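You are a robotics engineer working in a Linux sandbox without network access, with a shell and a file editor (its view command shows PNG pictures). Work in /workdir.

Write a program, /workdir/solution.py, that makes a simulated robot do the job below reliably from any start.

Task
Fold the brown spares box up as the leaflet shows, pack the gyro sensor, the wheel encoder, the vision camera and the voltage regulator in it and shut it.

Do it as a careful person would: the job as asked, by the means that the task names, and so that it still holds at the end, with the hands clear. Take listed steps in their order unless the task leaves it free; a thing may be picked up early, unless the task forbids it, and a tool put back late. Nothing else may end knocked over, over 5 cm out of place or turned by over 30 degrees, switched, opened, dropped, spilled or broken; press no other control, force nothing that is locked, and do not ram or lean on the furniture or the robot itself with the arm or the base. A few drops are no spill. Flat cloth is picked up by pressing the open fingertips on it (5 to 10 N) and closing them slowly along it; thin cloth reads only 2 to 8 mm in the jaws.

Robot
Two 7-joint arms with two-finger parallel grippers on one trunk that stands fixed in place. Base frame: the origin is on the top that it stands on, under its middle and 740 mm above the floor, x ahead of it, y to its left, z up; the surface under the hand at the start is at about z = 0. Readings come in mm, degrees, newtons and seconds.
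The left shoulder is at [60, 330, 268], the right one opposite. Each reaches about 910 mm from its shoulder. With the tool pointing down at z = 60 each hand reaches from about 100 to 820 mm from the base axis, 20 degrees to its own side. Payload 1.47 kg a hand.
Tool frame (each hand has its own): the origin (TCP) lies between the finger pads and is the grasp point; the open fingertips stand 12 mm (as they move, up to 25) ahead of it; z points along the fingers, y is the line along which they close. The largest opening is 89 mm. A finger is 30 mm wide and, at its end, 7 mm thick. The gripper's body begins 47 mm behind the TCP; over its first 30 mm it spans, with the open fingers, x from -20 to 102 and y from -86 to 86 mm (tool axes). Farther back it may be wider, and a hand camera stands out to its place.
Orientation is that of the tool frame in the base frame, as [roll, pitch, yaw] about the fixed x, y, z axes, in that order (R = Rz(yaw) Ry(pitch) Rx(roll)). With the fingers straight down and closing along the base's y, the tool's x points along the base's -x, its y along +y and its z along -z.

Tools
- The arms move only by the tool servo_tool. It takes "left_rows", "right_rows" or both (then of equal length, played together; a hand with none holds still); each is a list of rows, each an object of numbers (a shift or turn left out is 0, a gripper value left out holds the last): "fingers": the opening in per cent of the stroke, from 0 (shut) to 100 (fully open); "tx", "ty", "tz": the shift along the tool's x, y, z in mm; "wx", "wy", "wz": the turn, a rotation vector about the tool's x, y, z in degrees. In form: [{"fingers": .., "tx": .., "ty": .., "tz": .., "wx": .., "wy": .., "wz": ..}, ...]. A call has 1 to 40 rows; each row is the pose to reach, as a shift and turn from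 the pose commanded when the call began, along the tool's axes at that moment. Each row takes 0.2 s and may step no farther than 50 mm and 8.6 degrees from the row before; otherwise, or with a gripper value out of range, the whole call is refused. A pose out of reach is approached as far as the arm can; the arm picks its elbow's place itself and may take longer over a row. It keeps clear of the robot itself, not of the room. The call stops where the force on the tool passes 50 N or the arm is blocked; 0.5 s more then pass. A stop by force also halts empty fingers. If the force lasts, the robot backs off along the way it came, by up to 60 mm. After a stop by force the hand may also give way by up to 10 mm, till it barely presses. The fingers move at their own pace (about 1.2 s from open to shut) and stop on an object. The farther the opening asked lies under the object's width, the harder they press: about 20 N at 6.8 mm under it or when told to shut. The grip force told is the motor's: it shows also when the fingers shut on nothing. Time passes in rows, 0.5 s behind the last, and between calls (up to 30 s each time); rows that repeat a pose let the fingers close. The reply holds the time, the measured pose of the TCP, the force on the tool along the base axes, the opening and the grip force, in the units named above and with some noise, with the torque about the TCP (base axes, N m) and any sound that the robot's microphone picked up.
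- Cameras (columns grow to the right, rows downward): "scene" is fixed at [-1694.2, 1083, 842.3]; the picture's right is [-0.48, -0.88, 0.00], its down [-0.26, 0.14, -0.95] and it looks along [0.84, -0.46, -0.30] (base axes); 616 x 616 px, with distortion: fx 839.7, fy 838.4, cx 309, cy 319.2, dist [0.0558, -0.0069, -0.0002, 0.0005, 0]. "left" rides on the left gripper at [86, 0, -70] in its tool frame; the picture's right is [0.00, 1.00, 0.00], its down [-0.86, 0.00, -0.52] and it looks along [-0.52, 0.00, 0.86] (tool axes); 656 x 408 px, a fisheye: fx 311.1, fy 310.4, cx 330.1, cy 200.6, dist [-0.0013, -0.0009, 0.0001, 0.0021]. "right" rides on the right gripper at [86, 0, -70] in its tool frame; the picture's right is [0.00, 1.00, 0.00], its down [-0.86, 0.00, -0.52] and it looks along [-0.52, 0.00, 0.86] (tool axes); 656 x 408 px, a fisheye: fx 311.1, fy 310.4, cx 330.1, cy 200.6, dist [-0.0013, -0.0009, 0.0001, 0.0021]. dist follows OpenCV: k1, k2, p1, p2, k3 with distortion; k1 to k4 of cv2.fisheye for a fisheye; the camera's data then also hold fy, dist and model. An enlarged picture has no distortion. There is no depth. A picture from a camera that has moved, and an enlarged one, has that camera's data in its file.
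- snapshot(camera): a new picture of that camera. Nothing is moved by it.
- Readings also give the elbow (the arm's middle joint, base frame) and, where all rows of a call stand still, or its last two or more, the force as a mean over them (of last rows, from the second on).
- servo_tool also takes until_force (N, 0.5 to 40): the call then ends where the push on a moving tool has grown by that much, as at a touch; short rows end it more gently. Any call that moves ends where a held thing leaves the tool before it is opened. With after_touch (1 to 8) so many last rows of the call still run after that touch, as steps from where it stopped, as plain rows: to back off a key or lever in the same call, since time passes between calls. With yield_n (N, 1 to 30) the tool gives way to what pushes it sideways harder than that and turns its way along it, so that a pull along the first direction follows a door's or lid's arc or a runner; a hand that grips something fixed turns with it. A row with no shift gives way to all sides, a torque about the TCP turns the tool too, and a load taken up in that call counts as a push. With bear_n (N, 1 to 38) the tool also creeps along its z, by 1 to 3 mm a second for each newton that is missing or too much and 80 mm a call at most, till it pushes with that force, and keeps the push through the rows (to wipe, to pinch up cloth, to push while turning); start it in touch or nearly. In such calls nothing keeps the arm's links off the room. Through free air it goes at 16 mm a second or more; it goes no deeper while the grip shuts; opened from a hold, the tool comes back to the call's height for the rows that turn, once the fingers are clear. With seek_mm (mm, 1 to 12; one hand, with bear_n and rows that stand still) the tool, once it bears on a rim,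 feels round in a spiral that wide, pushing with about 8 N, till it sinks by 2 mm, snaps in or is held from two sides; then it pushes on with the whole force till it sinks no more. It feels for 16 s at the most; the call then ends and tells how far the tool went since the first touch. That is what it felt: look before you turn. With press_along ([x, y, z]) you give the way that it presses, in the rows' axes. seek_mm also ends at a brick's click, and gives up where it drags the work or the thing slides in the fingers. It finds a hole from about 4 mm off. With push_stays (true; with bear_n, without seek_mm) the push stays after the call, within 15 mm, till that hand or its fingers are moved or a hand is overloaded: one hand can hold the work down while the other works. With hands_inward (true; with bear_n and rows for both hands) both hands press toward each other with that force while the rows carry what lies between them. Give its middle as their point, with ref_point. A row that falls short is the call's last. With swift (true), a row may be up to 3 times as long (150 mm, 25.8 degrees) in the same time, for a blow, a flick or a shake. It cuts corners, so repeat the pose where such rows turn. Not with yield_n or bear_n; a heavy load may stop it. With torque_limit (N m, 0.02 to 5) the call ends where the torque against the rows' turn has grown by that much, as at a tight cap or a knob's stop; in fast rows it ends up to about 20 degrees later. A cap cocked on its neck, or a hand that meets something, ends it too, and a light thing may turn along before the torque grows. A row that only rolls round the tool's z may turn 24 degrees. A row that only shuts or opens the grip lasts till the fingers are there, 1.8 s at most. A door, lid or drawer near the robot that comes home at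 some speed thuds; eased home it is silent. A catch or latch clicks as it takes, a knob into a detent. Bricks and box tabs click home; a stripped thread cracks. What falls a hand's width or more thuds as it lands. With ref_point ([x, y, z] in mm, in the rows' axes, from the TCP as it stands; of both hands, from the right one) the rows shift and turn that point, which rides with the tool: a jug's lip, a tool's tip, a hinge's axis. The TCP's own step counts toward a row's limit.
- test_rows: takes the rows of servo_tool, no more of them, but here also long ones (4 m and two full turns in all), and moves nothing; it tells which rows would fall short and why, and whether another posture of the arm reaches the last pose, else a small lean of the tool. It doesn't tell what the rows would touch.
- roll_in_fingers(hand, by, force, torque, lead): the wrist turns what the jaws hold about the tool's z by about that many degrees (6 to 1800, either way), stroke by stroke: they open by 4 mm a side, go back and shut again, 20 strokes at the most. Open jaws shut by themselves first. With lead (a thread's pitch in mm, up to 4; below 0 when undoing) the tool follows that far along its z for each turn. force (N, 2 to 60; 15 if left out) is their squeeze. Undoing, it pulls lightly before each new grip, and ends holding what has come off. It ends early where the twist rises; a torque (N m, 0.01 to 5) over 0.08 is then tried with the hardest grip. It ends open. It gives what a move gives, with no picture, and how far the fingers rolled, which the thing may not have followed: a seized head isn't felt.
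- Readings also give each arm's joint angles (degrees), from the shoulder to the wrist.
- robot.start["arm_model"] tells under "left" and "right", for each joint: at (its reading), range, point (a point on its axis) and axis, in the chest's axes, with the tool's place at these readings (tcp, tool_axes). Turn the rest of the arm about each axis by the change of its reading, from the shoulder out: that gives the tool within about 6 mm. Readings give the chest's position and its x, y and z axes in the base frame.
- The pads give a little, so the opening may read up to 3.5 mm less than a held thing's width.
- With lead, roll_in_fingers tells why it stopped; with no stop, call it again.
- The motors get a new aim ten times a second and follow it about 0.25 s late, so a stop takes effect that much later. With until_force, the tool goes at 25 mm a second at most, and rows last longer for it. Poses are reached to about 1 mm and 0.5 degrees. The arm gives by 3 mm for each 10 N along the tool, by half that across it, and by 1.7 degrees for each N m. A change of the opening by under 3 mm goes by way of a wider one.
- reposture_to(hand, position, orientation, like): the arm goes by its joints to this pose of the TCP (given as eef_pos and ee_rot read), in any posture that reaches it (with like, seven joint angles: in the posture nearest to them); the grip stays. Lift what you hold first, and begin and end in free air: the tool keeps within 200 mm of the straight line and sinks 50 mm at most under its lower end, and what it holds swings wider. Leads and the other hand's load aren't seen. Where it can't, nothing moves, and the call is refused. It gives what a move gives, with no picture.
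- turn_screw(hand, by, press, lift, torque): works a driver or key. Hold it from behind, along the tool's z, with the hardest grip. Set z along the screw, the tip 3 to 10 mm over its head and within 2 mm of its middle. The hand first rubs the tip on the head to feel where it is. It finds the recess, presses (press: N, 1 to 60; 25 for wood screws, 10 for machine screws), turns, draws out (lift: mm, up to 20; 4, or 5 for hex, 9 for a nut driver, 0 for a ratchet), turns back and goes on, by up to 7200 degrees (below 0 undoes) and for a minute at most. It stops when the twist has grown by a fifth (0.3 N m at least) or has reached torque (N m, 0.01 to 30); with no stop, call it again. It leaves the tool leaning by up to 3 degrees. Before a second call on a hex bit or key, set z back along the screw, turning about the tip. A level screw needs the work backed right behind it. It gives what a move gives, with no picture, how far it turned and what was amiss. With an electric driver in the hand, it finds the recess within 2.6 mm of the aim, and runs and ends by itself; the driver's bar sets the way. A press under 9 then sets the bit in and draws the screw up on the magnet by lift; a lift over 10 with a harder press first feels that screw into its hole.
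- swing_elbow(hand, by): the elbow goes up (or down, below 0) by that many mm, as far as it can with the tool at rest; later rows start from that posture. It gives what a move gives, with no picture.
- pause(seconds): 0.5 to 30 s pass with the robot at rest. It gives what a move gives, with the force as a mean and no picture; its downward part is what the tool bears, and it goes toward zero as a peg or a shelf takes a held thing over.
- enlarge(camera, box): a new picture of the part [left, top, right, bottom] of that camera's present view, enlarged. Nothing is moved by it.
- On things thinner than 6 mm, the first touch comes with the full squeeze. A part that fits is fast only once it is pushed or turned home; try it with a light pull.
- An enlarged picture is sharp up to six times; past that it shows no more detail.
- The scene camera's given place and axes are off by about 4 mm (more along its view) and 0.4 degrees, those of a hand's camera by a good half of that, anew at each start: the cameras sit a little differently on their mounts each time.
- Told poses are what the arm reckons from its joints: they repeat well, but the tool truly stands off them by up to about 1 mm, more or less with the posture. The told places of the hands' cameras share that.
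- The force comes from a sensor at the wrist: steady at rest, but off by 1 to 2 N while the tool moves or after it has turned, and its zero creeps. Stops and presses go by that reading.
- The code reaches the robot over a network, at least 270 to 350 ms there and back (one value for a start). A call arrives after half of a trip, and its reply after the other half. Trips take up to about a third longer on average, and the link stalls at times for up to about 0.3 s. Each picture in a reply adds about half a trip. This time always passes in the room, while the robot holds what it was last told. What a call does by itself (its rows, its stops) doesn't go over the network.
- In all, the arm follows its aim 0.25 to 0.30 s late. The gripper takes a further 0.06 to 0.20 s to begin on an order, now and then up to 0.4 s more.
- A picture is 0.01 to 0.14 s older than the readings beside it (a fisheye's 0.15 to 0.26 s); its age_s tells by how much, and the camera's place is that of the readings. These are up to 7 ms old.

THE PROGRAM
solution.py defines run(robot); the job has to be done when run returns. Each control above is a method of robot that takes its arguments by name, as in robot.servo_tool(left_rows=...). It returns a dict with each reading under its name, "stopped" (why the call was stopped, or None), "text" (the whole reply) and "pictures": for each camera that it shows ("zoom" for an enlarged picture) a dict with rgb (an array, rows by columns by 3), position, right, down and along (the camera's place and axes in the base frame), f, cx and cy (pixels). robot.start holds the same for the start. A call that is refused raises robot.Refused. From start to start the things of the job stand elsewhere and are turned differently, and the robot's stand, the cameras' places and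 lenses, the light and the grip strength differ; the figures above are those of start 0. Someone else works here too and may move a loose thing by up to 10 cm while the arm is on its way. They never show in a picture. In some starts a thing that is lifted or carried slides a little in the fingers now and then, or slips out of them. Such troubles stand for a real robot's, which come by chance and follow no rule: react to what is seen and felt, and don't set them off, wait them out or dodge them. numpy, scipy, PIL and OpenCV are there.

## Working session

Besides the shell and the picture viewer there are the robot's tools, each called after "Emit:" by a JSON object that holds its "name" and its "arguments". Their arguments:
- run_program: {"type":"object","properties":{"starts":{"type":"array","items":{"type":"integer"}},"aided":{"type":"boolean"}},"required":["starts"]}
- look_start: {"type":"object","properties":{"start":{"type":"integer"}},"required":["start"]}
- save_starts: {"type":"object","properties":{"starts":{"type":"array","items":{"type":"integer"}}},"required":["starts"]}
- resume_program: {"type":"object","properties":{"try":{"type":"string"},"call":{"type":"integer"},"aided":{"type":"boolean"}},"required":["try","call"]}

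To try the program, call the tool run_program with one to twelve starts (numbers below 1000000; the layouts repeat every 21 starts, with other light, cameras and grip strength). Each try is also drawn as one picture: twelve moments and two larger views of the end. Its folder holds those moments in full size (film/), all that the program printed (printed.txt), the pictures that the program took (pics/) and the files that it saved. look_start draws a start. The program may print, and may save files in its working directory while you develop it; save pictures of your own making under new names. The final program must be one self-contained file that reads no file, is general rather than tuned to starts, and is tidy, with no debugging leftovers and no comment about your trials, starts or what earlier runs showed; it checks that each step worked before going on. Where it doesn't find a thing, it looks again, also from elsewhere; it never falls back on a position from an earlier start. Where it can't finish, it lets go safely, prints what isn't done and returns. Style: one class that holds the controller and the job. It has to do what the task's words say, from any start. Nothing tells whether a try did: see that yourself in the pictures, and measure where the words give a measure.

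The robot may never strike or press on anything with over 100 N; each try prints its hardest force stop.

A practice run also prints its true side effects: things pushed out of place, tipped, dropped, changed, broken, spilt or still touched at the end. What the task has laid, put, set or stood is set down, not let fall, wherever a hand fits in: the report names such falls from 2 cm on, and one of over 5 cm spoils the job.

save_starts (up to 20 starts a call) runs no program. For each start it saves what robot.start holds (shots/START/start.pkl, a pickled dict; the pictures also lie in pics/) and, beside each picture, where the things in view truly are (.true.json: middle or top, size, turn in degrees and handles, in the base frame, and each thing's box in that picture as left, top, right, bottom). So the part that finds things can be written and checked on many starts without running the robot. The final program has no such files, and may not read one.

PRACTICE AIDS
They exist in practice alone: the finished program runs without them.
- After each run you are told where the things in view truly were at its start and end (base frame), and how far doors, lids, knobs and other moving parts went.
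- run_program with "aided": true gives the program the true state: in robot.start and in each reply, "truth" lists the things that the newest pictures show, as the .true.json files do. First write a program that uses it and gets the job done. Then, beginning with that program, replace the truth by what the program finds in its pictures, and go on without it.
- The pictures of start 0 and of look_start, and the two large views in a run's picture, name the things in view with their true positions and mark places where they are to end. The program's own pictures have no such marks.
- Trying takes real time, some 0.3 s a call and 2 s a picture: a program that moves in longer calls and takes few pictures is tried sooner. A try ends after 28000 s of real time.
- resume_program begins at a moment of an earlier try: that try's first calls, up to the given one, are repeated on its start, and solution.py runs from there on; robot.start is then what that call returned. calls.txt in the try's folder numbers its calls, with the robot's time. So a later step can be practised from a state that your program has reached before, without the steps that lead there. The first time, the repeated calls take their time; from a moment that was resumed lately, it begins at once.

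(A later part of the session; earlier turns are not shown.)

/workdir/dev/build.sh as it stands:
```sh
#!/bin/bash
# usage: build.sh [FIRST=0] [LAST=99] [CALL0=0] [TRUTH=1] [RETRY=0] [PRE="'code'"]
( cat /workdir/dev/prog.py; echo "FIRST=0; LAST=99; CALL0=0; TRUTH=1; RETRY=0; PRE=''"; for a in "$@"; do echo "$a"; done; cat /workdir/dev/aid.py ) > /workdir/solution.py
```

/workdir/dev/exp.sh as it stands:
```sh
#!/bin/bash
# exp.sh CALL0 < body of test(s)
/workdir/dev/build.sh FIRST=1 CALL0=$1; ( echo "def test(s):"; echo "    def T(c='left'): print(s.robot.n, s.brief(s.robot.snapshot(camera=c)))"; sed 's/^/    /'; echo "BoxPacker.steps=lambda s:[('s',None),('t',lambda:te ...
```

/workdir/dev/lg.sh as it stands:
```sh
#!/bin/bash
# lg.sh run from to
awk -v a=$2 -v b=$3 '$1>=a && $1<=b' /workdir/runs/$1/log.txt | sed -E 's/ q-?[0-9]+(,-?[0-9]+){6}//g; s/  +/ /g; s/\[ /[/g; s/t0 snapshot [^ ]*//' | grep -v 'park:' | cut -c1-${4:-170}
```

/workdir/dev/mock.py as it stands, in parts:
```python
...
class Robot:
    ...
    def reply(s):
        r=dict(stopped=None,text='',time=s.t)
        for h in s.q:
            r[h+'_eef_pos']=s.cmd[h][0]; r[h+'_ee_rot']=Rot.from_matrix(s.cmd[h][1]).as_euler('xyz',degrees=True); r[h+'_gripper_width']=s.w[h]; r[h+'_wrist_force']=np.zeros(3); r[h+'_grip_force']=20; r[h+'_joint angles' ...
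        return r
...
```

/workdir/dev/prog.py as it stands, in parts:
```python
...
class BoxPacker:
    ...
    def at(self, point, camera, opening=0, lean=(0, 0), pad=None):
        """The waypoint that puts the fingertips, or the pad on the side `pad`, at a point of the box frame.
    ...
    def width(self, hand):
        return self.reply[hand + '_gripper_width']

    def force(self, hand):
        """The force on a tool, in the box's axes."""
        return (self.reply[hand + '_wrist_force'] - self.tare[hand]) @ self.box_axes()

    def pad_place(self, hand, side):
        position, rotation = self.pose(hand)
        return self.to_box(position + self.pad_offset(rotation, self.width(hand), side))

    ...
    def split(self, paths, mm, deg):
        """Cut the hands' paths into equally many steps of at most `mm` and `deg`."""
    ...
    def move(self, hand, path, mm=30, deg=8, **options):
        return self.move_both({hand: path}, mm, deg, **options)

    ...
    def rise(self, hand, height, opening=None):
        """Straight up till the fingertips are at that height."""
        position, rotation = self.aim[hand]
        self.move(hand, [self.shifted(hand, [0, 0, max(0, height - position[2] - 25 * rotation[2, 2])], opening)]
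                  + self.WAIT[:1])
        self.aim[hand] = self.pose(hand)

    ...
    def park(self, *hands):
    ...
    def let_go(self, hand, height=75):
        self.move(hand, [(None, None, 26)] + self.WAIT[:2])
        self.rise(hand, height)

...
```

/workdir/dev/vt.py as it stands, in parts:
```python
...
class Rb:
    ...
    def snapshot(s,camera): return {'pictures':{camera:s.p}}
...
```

Emit:
{"name": "run_program", "arguments": {"starts": [126,129,131,133,136], "aided": true}}

```text
start 126: the program ran to its end; ended at 1034 s after 405 calls; force stops 0; side effects: none; picture: runs/073_start126/film.png
truly, at the start (base frame, mm): brown spares box middle [169.0, -136.0, 2.0], turned -180.0 degrees; gyro sensor middle [-3.0, 162.0, 17.0], turned -100.0 degrees; brown spares box inside top [169.0, -138.0, 3.0], turned -180.0 degrees; wheel encoder middle [69.0, 192.0, 17.0], turned -93.0 degrees; vision camera middle [141.0, 162.0, 18.0], turned -86.0 degrees; voltage regulator middle [213.0, 198.0, 17.0], turned -79.0 degrees; leaflet middle [460.0, -101.0, 133.0], turned -76.0 degrees; brown spares box left front ear middle [283.0, -28.0, 2.0], turned to -0.0 degrees (shut 90.0, open 0.0); brown spares box left side middle [284.0, -135.0, 2.0], turned to 0.0 degrees (shut 90.0, open 0.0); brown spares box front wall middle [168.0, -31.0, 2.0], turned to -0.0 degrees (shut 90.0, open 0.0); brown spares box wall top middle [167.0, -4.0, 2.0], turned to -0.0 degrees (shut 90.0, open 0.0); brown spares box left back ear middle [284.0, -240.0, 2.0], turned to 0.0 degrees (shut 90.0, open 0.0); brown spares box inner wall middle [167.0, 22.0, 2.0], turned to 0.0 degrees (shut 90.0, open 0.0); brown spares box back wall middle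 [169.0, -241.0, 2.0], turned to -0.0 degrees (shut 90.0, open 0.0)
truly, at the end (base frame, mm): brown spares box middle [199.0, -5.0, 2.0], turned -179.0 degrees; gyro sensor middle [238.0, -38.0, 11.0], turned -89.0 degrees; wheel encoder middle [159.0, -44.0, 11.0], turned -96.0 degrees; vision camera middle [237.0, 22.0, 12.0], turned -89.0 degrees; voltage regulator middle [158.0, 22.0, 11.0], turned 91.0 degrees; leaflet middle [460.0, -101.0, 133.0], turned -76.0 degrees; brown spares box left back ear middle [266.0, -82.0, 25.0], turned to 89.5 degrees (shut 90.0, open 0.0); brown spares box wall top middle [198.0, 74.0, 49.0], turned to 81.6 degrees (shut 90.0, open 0.0); brown spares box left front ear middle [261.0, 74.0, 25.0], turned to 89.6 degrees (shut 90.0, open 0.0); brown spares box back wall middle [201.0, -88.0, 25.0], turned to 87.3 degrees (shut 90.0, open 0.0); spares board middle [105.0, 180.0, 5.0], turned -90.0 degrees; brown spares box front wall middle [198.0, 77.0, 25.0], turned to 89.4 degrees (shut 90.0, open 0.0); brown spares box inner wall middle [198.0, 70.0, 26.0], turned to 97.5 degrees (shut 90.0, open 0.0); brown spares box lid flap middle [198.0, 65.0, 30.0], turned to 87.0 degrees (shut 90.0, open 0.0); brown spares box right back ear middle [135.0, -84.0, 25.0], turned to 89.5 degrees (shut 90.0, open 0.0); brown spares box lid middle [199.0, -12.0, 49.0], turned to 92.6 degrees (shut 90.0, open 0.0)
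truly, parts that move: brown spares box left front ear turns from 90 (shut) to 0 (open) degrees: -0 at the start, -31 to 164.8 on the way, 89.6 at the end; brown spares box left side turns from 90 (shut) to 0 (open) degrees: 0 at the start, 0 to 147.7 on the way, 89.2 at the end; brown spares box front wall turns from 90 (shut) to 0 (open) degrees: -0 at the start, -0 to 90.6 on the way, 89.4 at the end; brown spares box wall top turns from 90 (shut) to 0 (open) degrees: -0 at the start, -0 to 97.9 on the way, 81.6 at the end; brown spares box left back ear turns from 90 (shut) to 0 (open) degrees: 0 at the start, -30.9 to 168.6 on the way, 89.5 at the end; brown spares box inner wall turns from 90 (shut) to 0 (open) degrees: 0 at the start, 0 to 108.7 on the way, 97.5 at the end; brown spares box back wall turns from 90 (shut) to 0 (open) degrees: -0 at the start, -0.3 to 90.2 on the way, 87.3 at the end; brown spares box left lid wing turns from 90 (shut) to 0 (open) degrees: 0 at the start, -0.2 to 95 on the way, 88.5 at the end
The box is folded, packed and shut.

start 129: the program ran to its end; ended at 1124 s after 448 calls; force stops 0; side effects: none; picture: runs/073_start129/film.png
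truly, at the start (base frame, mm): brown spares box middle [96.0, -153.0, 2.0], turned -9.0 degrees; gyro sensor middle [203.0, -462.0, 17.0], turned 80.0 degrees; brown spares box inside top [97.0, -151.0, 3.0], turned -9.0 degrees; wheel encoder middle [131.0, -492.0, 17.0], turned 87.0 degrees; vision camera middle [59.0, -462.0, 18.0], turned 94.0 degrees; voltage regulator middle [-13.0, -498.0, 17.0], turned 101.0 degrees; brown spares box right back ear middle [226.0, -67.0, 2.0], turned to 0.0 degrees (shut 90.0, open 0.0); brown spares box right lid wing middle [232.0, 37.0, 2.0], turned to 0.0 degrees (shut 90.0, open 0.0); spares board middle [95.0, -480.0, 5.0], turned 90.0 degrees; brown spares box right side middle [210.0, -171.0, 2.0], turned to 0.0 degrees (shut 90.0, open 0.0); brown spares box lid middle [128.0, 50.0, 2.0], turned to 0.0 degrees (shut 90.0, open 0.0); brown spares box back wall middle [112.0, -49.0, 2.0], turned to -0.0 degrees (shut 90.0, open 0.0); brown spares box lid flap middle [142.0, 144.0, 2.0], turned to 0.0 degrees (shut 90.0, open 0.0); brown spares box right front ear middle [193.0, -277.0, 2.0], turned to -0.0 degrees (shut 90.0, open 0.0)
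truly, at the end (base frame, mm): brown spares box middle [198.0, 4.0, 2.0], turned 0.0 degrees; brown spares box right back ear middle [264.0, 82.0, 25.0], turned to 89.5 degrees (shut 90.0, open 0.0); brown spares box wall top middle [198.0, -75.0, 49.0], turned to 83.3 degrees (shut 90.0, open 0.0); brown spares box back wall middle [198.0, 87.0, 25.0], turned to 87.3 degrees (shut 90.0, open 0.0); brown spares box front wall middle [198.0, -78.0, 25.0], turned to 89.4 degrees (shut 90.0, open 0.0); brown spares box inner wall middle [198.0, -71.0, 26.0], turned to 95.7 degrees (shut 90.0, open 0.0); brown spares box lid flap middle [198.0, -66.0, 30.0], turned to 86.9 degrees (shut 90.0, open 0.0); spares board middle [95.0, -480.0, 5.0], turned 90.0 degrees; brown spares box lid middle [198.0, 11.0, 49.0], turned to 92.6 degrees (shut 90.0, open 0.0); brown spares box right lid wing middle [286.0, 8.0, 31.0], turned to 88.7 degrees (shut 90.0, open 0.0); brown spares box right side middle [290.0, 4.0, 25.0], turned to 89.2 degrees (shut 90.0, open 0.0)
truly, parts that move: brown spares box right back ear turns from 90 (shut) to 0 (open) degrees: 0 at the start, -30.3 to 167.2 on the way, 89.5 at the end; brown spares box right lid wing turns from 90 (shut) to 0 (open) degrees: 0 at the start, 0 to 95.1 on the way, 88.7 at the end; brown spares box right side turns from 90 (shut) to 0 (open) degrees: 0 at the start, 0 to 147.4 on the way, 89.2 at the end; brown spares box lid turns from 90 (shut) to 0 (open) degrees: 0 at the start, -2.3 to 92.6 on the way, 92.6 at the end; brown spares box back wall turns from 90 (shut) to 0 (open) degrees: -0 at the start, -0.1 to 87.3 on the way, 87.3 at the end; brown spares box lid flap turns from 90 (shut) to 0 (open) degrees: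 0 at the start, -28.6 to 118.4 on the way, 86.9 at the end; brown spares box right front ear turns from 90 (shut) to 0 (open) degrees: -0 at the start, -30.4 to 165.1 on the way, 89.6 at the end; brown spares box wall top turns from 90 (shut) to 0 (open) degrees: -0 at the start, -0 to 98 on the way, 83.3 at the end
The box is folded, packed and shut.

start 131: the program ran to its end; ended at 1021 s after 408 calls; force stops 0; side effects: none; picture: runs/073_start131/film.png
truly, at the start (base frame, mm): brown spares box middle [163.0, -140.0, 2.0], turned -175.0 degrees; gyro sensor middle [-3.0, 162.0, 17.0], turned -100.0 degrees; brown spares box inside top [163.0, -142.0, 3.0], turned -175.0 degrees; wheel encoder middle [69.0, 193.0, 17.0], turned -93.0 degrees; vision camera middle [141.0, 162.0, 18.0], turned -86.0 degrees; voltage regulator middle [213.0, 198.0, 17.0], turned -79.0 degrees; leaflet middle [485.0, -147.0, 133.0], turned -83.0 degrees; brown spares box left front ear middle [267.0, -23.0, 2.0], turned to -0.0 degrees (shut 90.0, open 0.0); brown spares box left side middle [277.0, -130.0, 2.0], turned to 0.0 degrees (shut 90.0, open 0.0); brown spares box left back ear middle [286.0, -234.0, 2.0], turned to 0.0 degrees (shut 90.0, open 0.0); brown spares box front wall middle [153.0, -35.0, 2.0], turned to -0.0 degrees (shut 90.0, open 0.0); brown spares box wall top middle [151.0, -9.0, 2.0], turned to -0.0 degrees (shut 90.0, open 0.0); brown spares box inner wall middle [148.0, 18.0, 2.0], turned to 0.0 degrees (shut 90.0, open 0.0)
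truly, at the end (base frame, mm): brown spares box middle [197.0, -3.0, 2.0], turned -180.0 degrees; gyro sensor middle [236.0, -37.0, 11.0], turned -90.0 degrees; wheel encoder middle [158.0, -39.0, 11.0], turned -93.0 degrees; vision camera middle [236.0, 23.0, 12.0], turned -90.0 degrees; voltage regulator middle [158.0, 23.0, 11.0], turned 90.0 degrees; leaflet middle [485.0, -147.0, 133.0], turned -83.0 degrees; brown spares box wall top middle [196.0, 76.0, 49.0], turned to 81.6 degrees (shut 90.0, open 0.0); brown spares box left back ear middle [263.0, -81.0, 25.0], turned to 89.5 degrees (shut 90.0, open 0.0); brown spares box left front ear middle [259.0, 76.0, 25.0], turned to 89.6 degrees (shut 90.0, open 0.0); brown spares box back wall middle [198.0, -85.0, 25.0], turned to 87.3 degrees (shut 90.0, open 0.0); spares board middle [105.0, 180.0, 5.0], turned -90.0 degrees; brown spares box front wall middle [196.0, 79.0, 25.0], turned to 89.4 degrees (shut 90.0, open 0.0); brown spares box inner wall middle [197.0, 72.0, 26.0], turned to 97.4 degrees (shut 90.0, open 0.0); brown spares box lid flap middle [197.0, 67.0, 29.0], turned to 86.9 degrees (shut 90.0, open 0.0); brown spares box right back ear middle [132.0, -82.0, 25.0], turned to 89.5 degrees (shut 90.0, open 0.0); brown spares box lid middle [197.0, -10.0, 49.0], turned to 92.7 degrees (shut 90.0, open 0.0)
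truly, parts that move: brown spares box left front ear turns from 90 (shut) to 0 (open) degrees: -0 at the start, -32 to 167.7 on the way, 89.6 at the end; brown spares box left side turns from 90 (shut) to 0 (open) degrees: 0 at the start, 0 to 147.8 on the way, 89.2 at the end; brown spares box left back ear turns from 90 (shut) to 0 (open) degrees: 0 at the start, -31.9 to 167.1 on the way, 89.5 at the end; brown spares box front wall turns from 90 (shut) to 0 (open) degrees: -0 at the start, -0 to 90.6 on the way, 89.4 at the end; brown spares box wall top turns from 90 (shut) to 0 (open) degrees: -0 at the start, -0 to 97.1 on the way, 81.6 at the end; brown spares box inner wall turns from 90 (shut) to 0 (open) degrees: 0 at the start, 0 to 107 on the way, 97.4 at the end; brown spares box left lid wing turns from 90 (shut) to 0 (open) degrees: 0 at the start, 0 to 94.2 on the way, 89.2 at the end; brown spares box lid turns from 90 (shut) to 0 (open) degrees: 0 at the start, -2.4 to 92.7 on the way, 92.7 at the end
The box is folded, packed and shut.

start 133: the program ran to its end; ended at 1019 s after 402 calls; force stops 0; side effects: none; picture: runs/073_start133/film.png
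truly, at the start (base frame, mm): brown spares box middle [207.0, -137.0, 2.0], turned 179.0 degrees; gyro sensor middle [47.0, 162.0, 17.0], turned -100.0 degrees; brown spares box inside top [207.0, -139.0, 3.0], turned 179.0 degrees; wheel encoder middle [119.0, 192.0, 17.0], turned -93.0 degrees; vision camera middle [191.0, 162.0, 18.0], turned -86.0 degrees; voltage regulator middle [263.0, 198.0, 17.0], turned -79.0 degrees; leaflet middle [491.0, -182.0, 133.0], turned -91.0 degrees; brown spares box left front ear middle [324.0, -32.0, 2.0], turned to -0.0 degrees (shut 90.0, open 0.0); brown spares box left side middle [322.0, -139.0, 2.0], turned to 0.0 degrees (shut 90.0, open 0.0); brown spares box left back ear middle [320.0, -244.0, 2.0], turned to 0.0 degrees (shut 90.0, open 0.0); brown spares box front wall middle [209.0, -32.0, 2.0], turned to -0.0 degrees (shut 90.0, open 0.0); brown spares box wall top middle [209.0, -5.0, 2.0], turned to -0.0 degrees (shut 90.0, open 0.0); brown spares box inner wall middle [209.0, 21.0, 2.0], turned to 0.0 degrees (shut 90.0, open 0.0); spares board middle [155.0, 180.0, 5.0], turned -90.0 degrees; brown spares box back wall middle [206.0, -243.0, 2.0], turned to -0.0 degrees (shut 90.0, open 0.0); brown spares box left lid wing middle [309.0, -347.0, 2.0], turned to 0.0 degrees (shut 90.0, open 0.0)
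truly, at the end (base frame, mm): brown spares box middle [199.0, -5.0, 2.0], turned -179.0 degrees; gyro sensor middle [239.0, -36.0, 11.0], turned -89.0 degrees; wheel encoder middle [161.0, -42.0, 11.0], turned -87.0 degrees; vision camera middle [240.0, 22.0, 12.0], turned 91.0 degrees; voltage regulator middle [162.0, 21.0, 11.0], turned 91.0 degrees; leaflet middle [491.0, -182.0, 133.0], turned -91.0 degrees; spares board middle [155.0, 180.0, 5.0], turned -90.0 degrees; brown spares box left back ear middle [265.0, -83.0, 25.0], turned to 89.5 degrees (shut 90.0, open 0.0); brown spares box wall top middle [198.0, 74.0, 49.0], turned to 82.8 degrees (shut 90.0, open 0.0); brown spares box left front ear middle [261.0, 74.0, 25.0], turned to 89.6 degrees (shut 90.0, open 0.0); brown spares box back wall middle [200.0, -88.0, 25.0], turned to 87.3 degrees (shut 90.0, open 0.0); brown spares box front wall middle [198.0, 77.0, 25.0], turned to 89.4 degrees (shut 90.0, open 0.0); brown spares box inner wall middle [198.0, 70.0, 26.0], turned to 96.2 degrees (shut 90.0, open 0.0); brown spares box lid flap middle [198.0, 65.0, 30.0], turned to 87.0 degrees (shut 90.0, open 0.0); brown spares box right back ear middle [134.0, -84.0, 25.0], turned to 89.5 degrees (shut 90.0, open 0.0); brown spares box lid middle [199.0, -12.0, 49.0], turned to 92.5 degrees (shut 90.0, open 0.0)
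truly, parts that move: brown spares box left front ear turns from 90 (shut) to 0 (open) degrees: -0 at the start, -30.5 to 166.3 on the way, 89.6 at the end; brown spares box left side turns from 90 (shut) to 0 (open) degrees: 0 at the start, 0 to 147.5 on the way, 89.2 at the end; brown spares box left back ear turns from 90 (shut) to 0 (open) degrees: 0 at the start, -30.4 to 170 on the way, 89.5 at the end; brown spares box front wall turns from 90 (shut) to 0 (open) degrees: -0 at the start, -0 to 90.6 on the way, 89.4 at the end; brown spares box wall top turns from 90 (shut) to 0 (open) degrees: -0 at the start, -0 to 97.3 on the way, 82.8 at the end; brown spares box inner wall turns from 90 (shut) to 0 (open) degrees: 0 at the start, 0 to 109.5 on the way, 96.2 at the end; brown spares box back wall turns from 90 (shut) to 0 (open) degrees: -0 at the start, -0.3 to 90.3 on the way, 87.3 at the end; brown spares box left lid wing turns from 90 (shut) to 0 (open) degrees: 0 at the start, -0.2 to 94.4 on the way, 89.1 at the end
The box is folded, packed and shut.

start 136: the program ran to its end; ended at 928 s after 373 calls; force stops 0; side effects: none; picture: runs/073_start136/film.png
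truly, at the start (base frame, mm): brown spares box middle [152.0, -159.0, 2.0], turned 178.0 degrees; gyro sensor middle [-3.0, 162.0, 17.0], turned -100.0 degrees; brown spares box inside top [152.0, -161.0, 3.0], turned 178.0 degrees; wheel encoder middle [69.0, 192.0, 17.0], turned -93.0 degrees; vision camera middle [141.0, 162.0, 18.0], turned -86.0 degrees; voltage regulator middle [213.0, 198.0, 17.0], turned -79.0 degrees; leaflet middle [441.0, -105.0, 133.0], turned -88.0 degrees; brown spares box left front ear middle [271.0, -55.0, 2.0], turned to -0.0 degrees (shut 90.0, open 0.0); brown spares box left side middle [268.0, -163.0, 2.0], turned to 0.0 degrees (shut 90.0, open 0.0); brown spares box left back ear middle [264.0, -267.0, 2.0], turned to 0.0 degrees (shut 90.0, open 0.0); brown spares box front wall middle [156.0, -54.0, 2.0], turned to -0.0 degrees (shut 90.0, open 0.0); brown spares box wall top middle [156.0, -27.0, 2.0], turned to -0.0 degrees (shut 90.0, open 0.0); brown spares box inner wall middle [157.0, -1.0, 2.0], turned to 0.0 degrees (shut 90.0, open 0.0); brown spares box back wall middle [149.0, -265.0, 2.0], turned to -0.0 degrees (shut 90.0, open 0.0); spares board middle [105.0, 180.0, 5.0], turned -90.0 degrees; brown spares box left lid wing middle [251.0, -371.0, 2.0], turned to 0.0 degrees (shut 90.0, open 0.0)
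truly, at the end (base frame, mm): brown spares box middle [200.0, -126.0, 2.0], turned -180.0 degrees; gyro sensor middle [-3.0, 162.0, 17.0], turned -100.0 degrees; brown spares box inside top [200.0, -128.0, 3.0], turned -180.0 degrees; wheel encoder middle [69.0, 192.0, 17.0], turned -93.0 degrees; vision camera middle [141.0, 162.0, 18.0], turned -86.0 degrees; voltage regulator middle [213.0, 198.0, 17.0], turned -79.0 degrees; brown spares box left lid wing middle [306.0, -334.0, 2.0], turned to 0.2 degrees (shut 90.0, open 0.0); brown spares box left back ear middle [267.0, -205.0, 26.0], turned to 88.7 degrees (shut 90.0, open 0.0); brown spares box lid middle [201.0, -331.0, 2.0], turned to 0.0 degrees (shut 90.0, open 0.0); brown spares box lid flap middle [202.0, -427.0, 2.0], turned to 0.0 degrees (shut 90.0, open 0.0); brown spares box back wall middle [201.0, -231.0, 2.0], turned to -0.0 degrees (shut 90.0, open 0.0); leaflet middle [441.0, -105.0, 133.0], turned -88.0 degrees; brown spares box left side middle [293.0, -126.0, 25.0], turned to 86.8 degrees (shut 90.0, open 0.0); brown spares box right back ear middle [135.0, -204.0, 26.0], turned to 90.8 degrees (shut 90.0, open 0.0); brown spares box right lid wing middle [96.0, -335.0, 2.0], turned to 0.2 degrees (shut 90.0, open 0.0); spares board middle [105.0, 180.0, 5.0], turned -90.0 degrees
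truly, parts that move: brown spares box left front ear turns from 90 (shut) to 0 (open) degrees: -0 at the start, -30.7 to 165.7 on the way, 86.6 at the end; brown spares box left side turns from 90 (shut) to 0 (open) degrees: 0 at the start, 0 to 147.5 on the way, 86.8 at the end; brown spares box left back ear turns from 90 (shut) to 0 (open) degrees: 0 at the start, -30.6 to 166 on the way, 88.7 at the end; brown spares box front wall turns from 90 (shut) to 0 (open) degrees: -0 at the start, -0 to 90.6 on the way, 15.7 at the end; brown spares box wall top turns from 90 (shut) to 0 (open) degrees: -0 at the start, -0 to 82.4 on the way, 38.8 at the end; brown spares box inner wall turns from 90 (shut) to 0 (open) degrees: 0 at the start, 0 to 111.6 on the way, 58.6 at the end; brown spares box back wall turns from 90 (shut) to 0 (open) degrees: -0 at the start, -0.2 to 0.5 on the way, -0 at the end; brown spares box left lid wing turns from 90 (shut) to 0 (open) degrees: 0 at the start, 0 to 0.3 on the way, 0.2 at the end
  !! call 234 fold and lock the front wall: the tabs did not click home [1265, 798, 824]
Could not fold and lock the front wall: the tabs did not click home.
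  !! call 281 fold and lock the front wall: the tabs did not click home [1265, 798, 824]
Could not fold and lock the front wall: the tabs did not click home.
  !! call 320 fold and lock the front wall: the tabs did not click home [1265, 798, 824]
Could not fold and lock the front wall: the tabs did not click home.
  !! call 367 fold and lock the front wall: the tabs did not click home [1265, 798, 824]
Could not fold and lock the front wall: the tabs did not click home.
Not done: fold and lock the front wall; raise the back wall; fold the far wing; fold the near wing; fold the flap; make room to pack; pack the gyro sensor; pack the wheel encoder; pack the vision camera; pack the voltage regulator; shut the lid; press the lid home.
```

```bash
cd /workdir; dev/lg.sh 073_start136 198 248 150 | sed -E 's#/fold_front:[0-9]+##'; echo; grep -E 'fold_front' runs/073_start126/log.txt | tail -19 | sed -E 's/ q-?[0-9]+(,-?[0-9]+){6}//g; s/  +/ /g; s#/fold_front:[0-9]+##' | cut -c1-150
```

```text
198 t497 pinch:585/pinch_side:592/carry_by_far_side:608/hold_for_front:760 r [89.9 -9.8 85.8] F[-0.9 0.3 -1.2] w31.9 g0
199  right box [223. -7. 2.] y-179 t0
199 FIT met 0.81 err [-0.7 0.1 -0.7] wall top 13/6 inner wall 10/17
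200 t503 pinch:588/pinch_side:592/carry_by_far_side:608/hold_for_front:760 r [88.9 -10.4 26.6] F[-0.8 0.8 0.7] w3.6 g25
201 t506 slide_box:603/carry_by_far_side:609/hold_for_front:760 r [88.7 -10.3 27.4] F[-1.1 0.1 0.2] w3.6 g25
202 t508 let_go:595/carry_by_far_side:610/hold_for_front:760 r [89.4 -9.8 27.1] F[-0.9 0.6 -1.3] w26.0 g0
203 t510 rise:217/let_go:596/carry_by_far_side:610/hold_for_front:760 r [88.7 -10.3 85.2] F[-1. 1. -1.9] w26.0 g0
206 t518 hold_for_front:761 l [-0.5 -186.6 111.5] F[0.1 0. 0.9] w39.9 g0
207 t521 hold_for_front:762 r [44.3 45.1 75.3] F[-1.5 0.7 -1.8] w0.0 g22
208  right box [203. -123. 2.] y180 t0
208 FIT met 0.69 err [-1.9 1.5 -0.2] inner wall 11/17 wall top 13/6
209 t525 press:572/hold_for_front:764 r [45. 44.3 6.4] F[-1.1 0.4 -2. ] w0.0 g22
210 t527 press:575/hold_for_front:764 r [45.7 44.2 3.7] F[-1.7 2.2 4.6] w0.0 g22
211 t529 press:577/hold_for_front:764 r [45.6 44.1 3. ] F[-2.5 1. 33.6] w0.0 g22
212 t531 press:580/hold_for_front:764 r [45.7 44. 3. ] F[0.9 5.1 30.8] w0.0 g22
213  left box [203. -123. 1.] y180 t0
213 FIT met 0.80 err [-1.3 -3.2 -0.3] inner wall 11/17 wall top 14/6
214 t535 fold_front:787 l [-0.7 -194.5 20. ] F[-1.5 -3.2 2.5] w30.0 g0
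215 t540 fold_front:788 l [0.6 -53.2 75.9] F[0.3 -5.1 2. ] w30.4 g2
216 t543 fold_front:789 l [0.3 -170.9 64.5] F[0.3 -0.4 0.9] w0.0 g22
217 t547 fold_front:792 l [0.7 -50. 60.8] F[0.5 -3. 4. ] w0.0 g22
218 t550 fold_front:794 l [0.5 -71.2 56.9] F[0.1 1.3 4.7] w50.0 g2
219 t553 fold_front:795 l [1.1 -63.7 28.3] F[-0. -1.7 4.8] w43.3 g4
220 t556 fold_front:796 l [0.9 -72.5 10. ] F[1. -6.1 6.1] w25.6 g5
221 t559 lock_front:814 l [0.3 -78.3 10.1] F[1.4 -1.4 1.2] w13.7 g6 STOP stopped in row 9 (left hand): the held thing left the tool; th
222 t561 lock_front:814 l [0.2 -78.4 9.7] F[0.2 -9.4 3.4] w13.7 g8
223 t565 lock_front:814 l [0.4 -81.3 9.9] F[1.3 -3. -0.2] w9.2 g28
224 t567 let_go:595/lock_front:817 l [0.3 -79.4 11.5] F[0.5 1.3 2.6] w26.5 g1
225 t569 rise:217/let_go:596/lock_front:817 l [-0.3 -80.1 69.5] F[0.2 -0.4 0.6] w26.0 g0
226 t570 lock_front:819 l [0.8 -74.1 70.3] F[0.9 -0.1 1.1] w0.0 g21
227 t574 lock_front:820 l [0.2 -72.7 50.1] F[-2.1 -2.6 15.8] w0.0 g22
228 t575 rise:217/lock_front:821 l [0.3 -74.7 70.6] F[0.8 -0.2 1. ] w0.0 g21
229 t577 lock_front:819 l [45.1 -75. 70.3] F[0.4 -0.2 0.8] w0.0 g21
230 t580 lock_front:820 l [45.4 -72.8 49.9] F[-3. -3. 14.9] w0.0 g22
231 t582 rise:217/lock_front:821 l [44.7 -74.7 69.3] F[0.3 -0.3 0.6] w0.0 g21
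232 t584 lock_front:819 l [-34.2 -74.9 71. ] F[0.8 -0.4 0.8] w0.0 g21
233 t587 lock_front:820 l [-34.9 -72.4 50. ] F[-1.9 -2.1 15.8] w0.0 g22
234 t588 rise:217/lock_front:821 l [-34.5 -75.3 70.6] F[0.3 -0.1 0.9] w0.0 g21
234 TROUBLE the tabs did not click home
235 t591 withdraw:1156/stand_clear:1159 l [-34.5 -75.4 126.1] F[0.5 -0.2 1. ] w0.0 g22 r [41.1 47.6 45.5] F[-1.2 0.6 -2.2] w0.0 g22
236 t593 stand_clear:1161 l [-34.7 -75.5 125.7] F[0.4 -0.4 0.6] w0.0 g21 r [40.9 47.4 110.1] F[-1. 0.5 -1.9] w0.0 g23
241  left box [199. -124. 2.] y180 t0
242  right box [199. -124. 2.] y180 t0
242 FIT met 0.57 err [-1.6 0.2 -0.1] 
243 t610 inspect:455/find_again:1170 l [39.9 30.1 176. ] F[0.5 -0.2 0.8] w88.8 g0
244  left box [199. -124. 2.] y180 t0 IW=64 WT=44 FW=52
244 FIT met 0.70 err [-1.4 -1.7 -0.2] inner wall 11/64 wall top 14/44 front wall 21/52
247 t621 pinch:585/pinch_side:592/carry_by_far_side:608/hold_for_front:760 r [89.6 -9.6 84.3] F[-0.8 0.6 -0.8] w31.9 g0
248  right box [199. -124. 2.] y180 t0
248 FIT met 0.64 err [-0.1 0.5 -0.3] inner wall 11/64 wall top 14/44 front wall 21/52

214 t535 fold_front:787 l [ 0.8 -192.9 20.6] F[ 2.4 -2.7 -4.1] w30.1 g0
215 t540 fold_front:788 l [ 0.7 -51.9 77.7] F[ 1.9 -3.8 -1. ] w30.1 g0
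216 t543 fold_front:789 l [ 0.7 -171.8 64.3] F[ 2.9 -1.9 -4.2] w0.0 g21
217 t547 fold_front:792 l [ 1.3 -49.9 60.8] F[ 2.7 -5. -1.2] w0.0 g22
218 t550 fold_front:794 l [ 0.6 -73.4 56.1] F[ 2.7 -2.8 -1.5] w50.0 g0
219 t553 fold_front:795 l [ 1.2 -66.1 30. ] F[ 2.2 -8.1 4.2] w36.4 g3
220 t556 fold_front:796 l [ 2.1 -71.6 12.8] F[ 2.7 -7.6 4.9] w25.6 g6
221 t560 lock_front:814 l [ 1.6 -75.1 12.8] F[ 4.1 -9. 2.4] w18.7 g20
222 t563 lock_front:814 l [ 1.5 -79.5 12.8] F[ 3.2 -11.4 4.4] w9.2 g15
223 t566 let_go:595/lock_front:817 l [ 1.5 -79.6 12.9] F[ 2.8 -1.9 -4. ] w25.6 g0
224 t568 rise:217/let_go:596/lock_front:817 l [ 0.6 -76.8 70.3] F[ 3.2 -1.9 -4.1] w25.6 g0
225 t569 lock_front:819 l [ -0.3 -74.9 70.3] F[ 3.1 -1.9 -4.2] w0.0 g22
226 t572 lock_front:820 l [ -0. -73.1 49. ] F[ 0.1 -3.8 7.3] w0.0 g23 ['heard: click, click']
227 t574 rise:217/lock_front:821 l [ -0.5 -75.2 69.8] F[ 3. -1.8 -4.2] w0.0 g23
228 t575 rise:217 l [ -0.4 -74.8 109.9] F[ 2.8 -2. -4.3] w0.0 g23
229 t577 rise:217/park:266 r [36.7 44.6 94.2] F[ 0.6 0.6 -0.5] w0.0 g22
230 t580 park:271 r [103.2 205. 275.5] F[ 0.1 0.6 -0.4] w0.0 g23
231 t582 inspect:455 l [ 40.6 30.1 175.2] F[ 3. -1.7 -4.3] w88.4 g0
232 t0 snapshot picture:316/inspect:456 left box [ 199. -123. 2.] y-180 t0 LS=89 WT=82 IW=97 FW=89 RS=89 RFE=90
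```

```bash
cd /workdir && dev/lg.sh 073_start136 262 373 130 | sed -E 's#/fold_front:[0-9]+##' | grep -E 'fold_front:79|lock_front:(814|820)|FW=' | cut -c1-110; grep -B1 'fold_front:787' runs/073_start*/log.txt | grep FIT | sed -E 's/  +/ /g' | cut -c1-130; grep -h 'fold_front:795' runs/073_start*/log.txt | sed -E 's/  +/ /g' | cut -c1-90
```

```text
266 t668 fold_front:792 l [-0.1 -50.6 60. ] F[0.1 -0.8 0.7] w0.0 g22
267 t671 fold_front:794 l [0.3 -74.7 55.2] F[-0.2 0.5 1.8] w50.0 g0
268 t674 fold_front:795 l [-0.4 -64.5 28.1] F[-0.6 1. 3.1] w34.9 g0
269 t676 fold_front:796 l [0. -70.6 10.5] F[0.5 1.5 2.2] w23.1 g0
270 t680 lock_front:814 l [0. -74.2 12.8] F[0. 0.4 2.5] w8.4 g0
274 t689 lock_front:820 l [-0.1 -74.7 43.8] F[0.5 -0.3 0.7] w0.0 g23
277 t695 lock_front:820 l [43.8 -74.1 43.9] F[-2.3 -0.6 4.7] w0.0 g23
280 t702 lock_front:820 l [-34.8 -75.2 43.2] F[0.1 -0.2 1.1] w0.0 g22
291  left box [201. -125. 2.] y180 t0 LFE=87 RFE=84 FW=16
305 t764 fold_front:792 l [-0.2 -50. 58.9] F[0.5 -0.2 0.8] w0.0 g23
306 t767 fold_front:794 l [0.1 -74.9 53.5] F[0.8 -0.2 0.6] w50.0 g0
307 t770 fold_front:795 l [-0.3 -65.3 26. ] F[0.8 -0.7 0.9] w34.4 g0
308 t772 fold_front:796 l [-0.2 -71.6 8.6] F[0.6 -0.4 1.1] w23.5 g0
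309 t776 lock_front:814 l [-0. -74.2 10.9] F[0.2 -0.1 1. ] w9.7 g0
313 t785 lock_front:820 l [-0. -75.1 43.4] F[0.7 -0.5 1.2] w0.0 g23
316 t791 lock_front:820 l [44.8 -75.1 43.3] F[0.5 -0.4 1. ] w0.0 g22
319 t798 lock_front:820 l [-35.4 -74.1 43.3] F[0.2 -0. 0.8] w0.0 g22
352 t880 fold_front:792 l [-0.2 -50.5 59.1] F[0.1 -0.3 0.5] w0.0 g23
353 t883 fold_front:794 l [-0.4 -74.6 53.6] F[-0. 0.1 0.9] w50.0 g0
354 t886 fold_front:795 l [-0.5 -65.5 26.2] F[0.5 -0.4 1.2] w34.9 g0
355 t888 fold_front:796 l [-0.5 -71.4 9.3] F[0.4 -0.1 1. ] w23.5 g0
356 t892 lock_front:814 l [0. -73.9 11.1] F[0.3 0.1 0.8] w9.2 g0
360 t900 lock_front:820 l [0. -74.5 42.9] F[0.1 -0.3 1. ] w0.0 g21
363 t907 lock_front:820 l [45. -75. 42.8] F[0.3 -0.6 0.9] w0.0 g21
366 t913 lock_front:820 l [-34.5 -75.2 42.8] F[0.4 -0.4 0.4] w0.0 g21
runs/073_start126/log.txt-213 FIT met 0.83 err [-0.5 -1.1 -0.2] 
runs/073_start129/log.txt-223 FIT met 0.82 err [ 0.5 2.3 -0.3] near front ear 94/88
runs/073_start131/log.txt-215 FIT met 0.84 err [-1.1 -1.6 0.2] 
runs/073_start133/log.txt-214 FIT met 0.83 err [ 0.2 -1.7 -0.1] 
runs/073_start136/log.txt-213 FIT met 0.80 err [-1.3 -3.2 -0.3] inner wall 11/17 wall top 14/6
runs/073_start136/log.txt-262 FIT met 0.43 err [-1.1 -1.5 -0.3] wall top 14/44 inner wall 11/64 front wall 24/51
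runs/073_start136/log.txt-301 FIT met 0.51 err [-1.8 -3.7 -0.1] inner wall 14/64 wall top 19/44 near front ear 89/84
runs/073_start136/log.txt-348 FIT met 0.55 err [-1. -3.5 0.2] inner wall 15/59 wall top 23/39 near front ear 89/84
219 t553 fold_front:795 l [ 1.2 -66.1 30. ] F[ 2.2 -8.1 4.2] w36.4 g3 q57,3,11,149,8,17,60
229 t557 fold_front:795 r [ 1.1 -66.9 28.5] F[-1.3 -6.4 8.3] w36.4 g4 q28,5,39,149,0,17,67
221 t550 fold_front:795 l [ 1.3 -68.7 29.3] F[-1.9 1.3 1.9] w35.2 g2 q57,4,11,149,9,18,60 
222 t550 fold_front:795 l [ 1. -68.2 27.1] F[-0.7 -4.6 6.3] w36.0 g3 q57,4,11,149,8,18,60
220 t550 fold_front:795 l [ 1.3 -64.6 28.9] F[-0.5 -0.7 4.8] w38.3 g1 q61,4,7,149,9,17,60
219 t553 fold_front:795 l [ 1.1 -63.7 28.3] F[-0. -1.7 4.8] w43.3 g4 q62,4,7,148,9,17,60
268 t674 fold_front:795 l [ -0.4 -64.5 28.1] F[-0.6 1. 3.1] w34.9 g0 q82,4,-12,148,15,17,5
307 t770 fold_front:795 l [ -0.3 -65.3 26. ] F[ 0.8 -0.7 0.9] w34.4 g0 q114,7,-42,147,24,1
354 t886 fold_front:795 l [ -0.5 -65.5 26.2] F[ 0.5 -0.4 1.2] w34.9 g0 q168,-25,-105,145,-
```

```bash
cd /workdir && dev/exp.sh 223 <<'E'
h='left'
def A():
    o={}
    for c in ('left','right'):
        for t in s.robot.snapshot(camera=c)['truth']:
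            if 'now' in t and ('wall' in t['name'] or 'front' in t['name'] or 'side' in t['name']) and 'back' not in t['name']: o[''.join(w[0] for w in t['name'][17:].split())]=t['now']
    print(s.robot.n,s.width(h),s.force(h),s.clicks,o)
A()
s.let_go(h,70); A()
s.move(h,[s.at((0,-72,70),0)]+s.WAIT); s.move(h,[s.at((0,-72,43),0)]+s.WAIT,mm=3); A()
s.move(h,[s.at((0,-72,38),0)]+s.WAIT,mm=3); A()
s.rise(h,90); A()
s.move(h,[(None,None,89)]+s.WAIT); A()
E
sed -n 221,224p runs/073_start136/calls.txt
```

```text
221 559.0 s servo_tool
222 561.2 s servo_tool
223 565.3 s servo_tool
224 567.2 s servo_tool
```

Emit:
{"name": "resume_program", "arguments": {"try": "073_start136", "call": 223, "aided": true}}

```text
start 136: the program ran to its end; ended at 590 s after 21 calls; force stops 0; side effects: spares box is still touched; picture: runs/074_start136/film.png
truly, at the start (base frame, mm): brown spares box middle [152.0, -159.0, 2.0], turned 178.0 degrees; gyro sensor middle [-3.0, 162.0, 17.0], turned -100.0 degrees; brown spares box inside top [152.0, -161.0, 3.0], turned 178.0 degrees; wheel encoder middle [69.0, 192.0, 17.0], turned -93.0 degrees; vision camera middle [141.0, 162.0, 18.0], turned -86.0 degrees; voltage regulator middle [213.0, 198.0, 17.0], turned -79.0 degrees; leaflet middle [441.0, -105.0, 133.0], turned -88.0 degrees; brown spares box left front ear middle [271.0, -55.0, 2.0], turned to -0.0 degrees (shut 90.0, open 0.0); brown spares box left side middle [268.0, -163.0, 2.0], turned to 0.0 degrees (shut 90.0, open 0.0); brown spares box left back ear middle [264.0, -267.0, 2.0], turned to 0.0 degrees (shut 90.0, open 0.0); brown spares box front wall middle [156.0, -54.0, 2.0], turned to -0.0 degrees (shut 90.0, open 0.0); brown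 spares box wall top middle [156.0, -27.0, 2.0], turned to -0.0 degrees (shut 90.0, open 0.0); brown spares box inner wall middle [157.0, -1.0, 2.0], turned to 0.0 degrees (shut 90.0, open 0.0); brown spares box back wall middle [149.0, -265.0, 2.0], turned to -0.0 degrees (shut 90.0, open 0.0); spares board middle [105.0, 180.0, 5.0], turned -90.0 degrees; brown spares box left lid wing middle [251.0, -371.0, 2.0], turned to 0.0 degrees (shut 90.0, open 0.0)
truly, at the end (base frame, mm): brown spares box middle [202.0, -122.0, 1.0], turned 180.0 degrees; gyro sensor middle [-3.0, 162.0, 17.0], turned -100.0 degrees; brown spares box inside top [202.0, -124.0, 3.0], turned 180.0 degrees; wheel encoder middle [69.0, 192.0, 17.0], turned -93.0 degrees; vision camera middle [141.0, 162.0, 18.0], turned -86.0 degrees; voltage regulator middle [213.0, 198.0, 17.0], turned -79.0 degrees; brown spares box left back ear middle [269.0, -201.0, 26.0], turned to 88.9 degrees (shut 90.0, open 0.0); brown spares box inner wall middle [203.0, -34.0, 53.0], turned to 65.1 degrees (shut 90.0, open 0.0); brown spares box left side middle [295.0, -122.0, 25.0], turned to 86.9 degrees (shut 90.0, open 0.0); brown spares box back wall middle [202.0, -227.0, 2.0], turned to 0.5 degrees (shut 90.0, open 0.0); brown spares box wall top middle [203.0, -12.0, 42.0], turned to 43.9 degrees (shut 90.0, open 0.0); brown spares box front wall middle [203.0, -26.0, 20.0], turned to 51.5 degrees (shut 90.0, open 0.0); brown spares box right front ear middle [139.0, -43.0, 26.0], turned to 88.5 degrees (shut 90.0, open 0.0); brown spares box left front ear middle [266.0, -43.0, 27.0], turned to 88.7 degrees (shut 90.0, open 0.0); brown spares box right back ear middle [136.0, -200.0, 26.0], turned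 to 91.1 degrees (shut 90.0, open 0.0); brown spares box right side middle [110.0, -122.0, 25.0], turned to 87.6 degrees (shut 90.0, open 0.0)
truly, parts that move: brown spares box left front ear turns from 90 (shut) to 0 (open) degrees: -0 at the start, -30.7 to 165.7 on the way, 88.7 at the end; brown spares box left side turns from 90 (shut) to 0 (open) degrees: 0 at the start, 0 to 147.5 on the way, 86.9 at the end; brown spares box left back ear turns from 90 (shut) to 0 (open) degrees: 0 at the start, -30.6 to 166 on the way, 88.9 at the end; brown spares box front wall turns from 90 (shut) to 0 (open) degrees: -0 at the start, -0 to 90.6 on the way, 51.5 at the end; brown spares box wall top turns from 90 (shut) to 0 (open) degrees: -0 at the start, -0 to 82.4 on the way, 43.9 at the end; brown spares box inner wall turns from 90 (shut) to 0 (open) degrees: 0 at the start, 0 to 111.6 on the way, 65.1 at the end; brown spares box back wall turns from 90 (shut) to 0 (open) degrees: -0 at the start, -0.2 to 0.5 on the way, 0.5 at the end; brown spares box left lid wing turns from 90 (shut) to 0 (open) degrees: 0 at the start, 0 to 0.3 on the way, 0.3 at the end
226 9.2 [ 1.3 -3.  -0.2] 0 {'iw': 111.6, 'fw': 90.3, 'wt': 68.4, 'rfe': 89.8, 'lfe': 89.8, 'ls': 88.3, 'rs': 88.3}
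230 26.0 [ 0.5 -0.1  1.1] 0 {'iw': 65.1, 'wt': 43.9, 'ls': 86.9, 'fw': 52.0, 'lfe': 88.7, 'rs': 87.6}
234 0.0 [-2.2 -2.8 15.2] 0 {'iw': 75.0, 'wt': 47.8, 'fw': 52.7, 'ls': 90.0, 'lfe': 96.7, 'rs': 90.1}
237 0.0 [-4.9 -4.9 25.1] 0 {'iw': 78.5, 'wt': 44.1, 'fw': 55.7, 'ls': 90.1, 'lfe': 111.4, 'rs': 90.2}
240 0.0 [ 0.4 -0.1  0.9] 0 {'iw': 65.1, 'ls': 86.9, 'wt': 43.9, 'fw': 51.5, 'lfe': 88.7, 'rs': 87.6}
243 88.8 [0.6 0.1 0.8] 0 {'iw': 65.1, 'ls': 86.9, 'wt': 43.9, 'fw': 51.5, 'lfe': 88.7, 'rs': 87.6}
The box is folded, packed and shut.
```

```bash
cd /workdir; dev/exp.sh 223 <<'E'
h='left'
def A():
    o={}
    for c in ('right',):
        for t in s.robot.snapshot(camera=c)['truth']:
            if 'now' in t and ('wall' in t['name']) and 'back' not in t['name']: o[''.join(w[0] for w in t['name'][17:].split())]=t['now']
    print(s.robot.n,s.width(h),s.force(h),s.pad_place(h,(0,1)),s.clicks,o)
def g(z,o,l=0): return s.at((0,-79.3,z),0,o,(0,l))
A()
s.move(h,[g(10,13)]+s.WAIT); A()
s.move(h,[g(26,13)]+s.WAIT,mm=4); A()
s.move(h,[g(26,0)]+s.WAIT); A()
for z in (20,14,8):
    s.move(h,[g(z,0)]+s.WAIT,mm=2); A()
s.let_go(h,70); A()
s.move(h,[s.at((0,-75,70),0)]+s.WAIT); s.move(h,[s.at((0,-75,43),0)]+s.WAIT,mm=3); A()
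s.rise(h,90); A()
E
```

```text
(no output)
```

Emit:
{"name": "resume_program", "arguments": {"try": "073_start136", "call": 223, "aided": true}}

```text
start 136: the program ran to its end; ended at 597 s after 23 calls; force stops 0; side effects: spares box is still touched; picture: runs/075_start136/film.png
truly, at the start (base frame, mm): brown spares box middle [152.0, -159.0, 2.0], turned 178.0 degrees; gyro sensor middle [-3.0, 162.0, 17.0], turned -100.0 degrees; brown spares box inside top [152.0, -161.0, 3.0], turned 178.0 degrees; wheel encoder middle [69.0, 192.0, 17.0], turned -93.0 degrees; vision camera middle [141.0, 162.0, 18.0], turned -86.0 degrees; voltage regulator middle [213.0, 198.0, 17.0], turned -79.0 degrees; leaflet middle [441.0, -105.0, 133.0], turned -88.0 degrees; brown spares box left front ear middle [271.0, -55.0, 2.0], turned to -0.0 degrees (shut 90.0, open 0.0); brown spares box left side middle [268.0, -163.0, 2.0], turned to 0.0 degrees (shut 90.0, open 0.0); brown spares box left back ear middle [264.0, -267.0, 2.0], turned to 0.0 degrees (shut 90.0, open 0.0); brown spares box front wall middle [156.0, -54.0, 2.0], turned to -0.0 degrees (shut 90.0, open 0.0); brown spares box wall top middle [156.0, -27.0, 2.0], turned to -0.0 degrees (shut 90.0, open 0.0); brown spares box inner wall middle [157.0, -1.0, 2.0], turned to 0.0 degrees (shut 90.0, open 0.0); brown spares box back wall middle [149.0, -265.0, 2.0], turned to -0.0 degrees (shut 90.0, open 0.0); spares board middle [105.0, 180.0, 5.0], turned -90.0 degrees; brown spares box left lid wing middle [251.0, -371.0, 2.0], turned to 0.0 degrees (shut 90.0, open 0.0)
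truly, at the end (base frame, mm): brown spares box middle [203.0, -122.0, 1.0], turned 180.0 degrees; gyro sensor middle [-3.0, 162.0, 17.0], turned -100.0 degrees; brown spares box inside top [203.0, -124.0, 3.0], turned 180.0 degrees; wheel encoder middle [69.0, 192.0, 17.0], turned -93.0 degrees; vision camera middle [141.0, 162.0, 18.0], turned -86.0 degrees; voltage regulator middle [213.0, 198.0, 17.0], turned -79.0 degrees; brown spares box left back ear middle [269.0, -201.0, 26.0], turned to 88.9 degrees (shut 90.0, open 0.0); brown spares box inner wall middle [203.0, -34.0, 52.0], turned to 68.3 degrees (shut 90.0, open 0.0); brown spares box left side middle [295.0, -122.0, 25.0], turned to 86.9 degrees (shut 90.0, open 0.0); brown spares box back wall middle [202.0, -227.0, 2.0], turned to 0.4 degrees (shut 90.0, open 0.0); brown spares box wall top middle [203.0, -12.0, 42.0], turned to 43.9 degrees (shut 90.0, open 0.0); brown spares box front wall middle [203.0, -26.0, 20.0], turned to 51.8 degrees (shut 90.0, open 0.0); brown spares box right front ear middle [140.0, -43.0, 26.0], turned to 88.5 degrees (shut 90.0, open 0.0); brown spares box left front ear middle [267.0, -43.0, 27.0], turned to 88.7 degrees (shut 90.0, open 0.0); brown spares box right back ear middle [136.0, -199.0, 26.0], turned to 91.1 degrees (shut 90.0, open 0.0); brown spares box right side middle [110.0, -122.0, 25.0], turned to 87.6 degrees (shut 90.0, open 0.0)
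truly, parts that move: brown spares box left front ear turns from 90 (shut) to 0 (open) degrees: -0 at the start, -0 to 94.1 on the way, 88.7 at the end; brown spares box left side turns from 90 (shut) to 0 (open) degrees: 0 at the start, 0 to 90 on the way, 86.9 at the end; brown spares box left back ear turns from 90 (shut) to 0 (open) degrees: 0 at the start, 0 to 88.9 on the way, 88.9 at the end; brown spares box front wall turns from 90 (shut) to 0 (open) degrees: -0 at the start, -0 to 90.5 on the way, 51.8 at the end; brown spares box wall top turns from 90 (shut) to 0 (open) degrees: -0 at the start, -0 to 69.3 on the way, 43.9 at the end; brown spares box inner wall turns from 90 (shut) to 0 (open) degrees: 0 at the start, 0 to 115.2 on the way, 68.3 at the end; brown spares box back wall turns from 90 (shut) to 0 (open) degrees: -0 at the start, -0 to 0.4 on the way, 0.4 at the end; brown spares box left lid wing turns from 90 (shut) to 0 (open) degrees: 0 at the start, 0 to 0 on the way, 0 at the end
225 9.2 [ 1.3 -3.  -0.2] [  0.6 -72.5   9.2] 0 {'iw': 111.6, 'fw': 90.3, 'wt': 68.4}
227 13.7 [ 0.6  2.4 -0.2] [ -0.  -68.4  11.2] 0 {'iw': 106.0, 'fw': 89.4, 'wt': 67.5}
229 13.7 [ 1.1  2.7 -0.2] [ -0.3 -69.   27.1] 0 {'wt': 63.4, 'iw': 105.3, 'fw': 89.1}
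231 9.2 [ 0.8 -0.2  0.8] [ -0.3 -72.9  26.5] 0 {'wt': 64.6, 'iw': 115.2, 'fw': 90.3}
233 9.2 [-2.6 -6.4 15.3] [ -0.3 -72.8  26.4] 0 {'wt': 64.5, 'iw': 115.2, 'fw': 90.5}
235 9.2 [ -4.5 -13.4  30.4] [ -0.2 -72.7  26. ] 0 {'wt': 64.9, 'iw': 114.9, 'fw': 90.5}
237 9.2 [ -4.7 -15.1  36.4] [  0.2 -72.4  22.9] 0 {'wt': 69.3, 'iw': 110.7, 'fw': 90.5}
240 26.5 [ 0.2 -0.3  0.6] [ -0.  -64.9  70.6] 0 {'iw': 68.3, 'wt': 43.9, 'fw': 52.3}
243 0.0 [-2.6 -3.7 15.5] [ -0.3 -72.5  49.7] 0 {'iw': 76.6, 'wt': 46.3, 'fw': 52.4}
245 0.0 [ 0.1 -0.6  0.6] [ -0.9 -75.1  89.8] 0 {'iw': 68.3, 'wt': 43.9, 'fw': 51.8}
The box is folded, packed and shut.
```

```bash
cd /workdir && dev/exp.sh 223 <<'E'
h='left'
def A():
    o={}
    for c in ('right',):
        for t in s.robot.snapshot(camera=c)['truth']:
            if 'now' in t and ('wall' in t['name']) and 'back' not in t['name']: o[''.join(w[0] for w in t['name'][17:].split())]=t['now']
    print(s.robot.n,s.width(h),s.reply['left_grip_force'],s.force(h),s.pad_place(h,(0,1)),s.clicks,o)
def g(z,o,l=0): return s.at((0,-79.3,z),0,o,(0,l))
s.park('right'); A()
for l in (6,12,18):
    s.move(h,[s.at((0,-79.3-19*np.tan(np.radians(l)),10),0,0,(0,l))]+s.WAIT,mm=2,deg=1.5); A()
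s.move(h,[(None,None,32)]+s.WAIT); A()
s.move(h,[g(12,32)]); s.rise(h,70); A()
s.move(h,[s.at((0,-75,70),0)]+s.WAIT); s.move(h,[s.at((0,-75,43),0)]+s.WAIT,mm=3); A()
s.rise(h,90); A()
E
```

```text
(no output)
```

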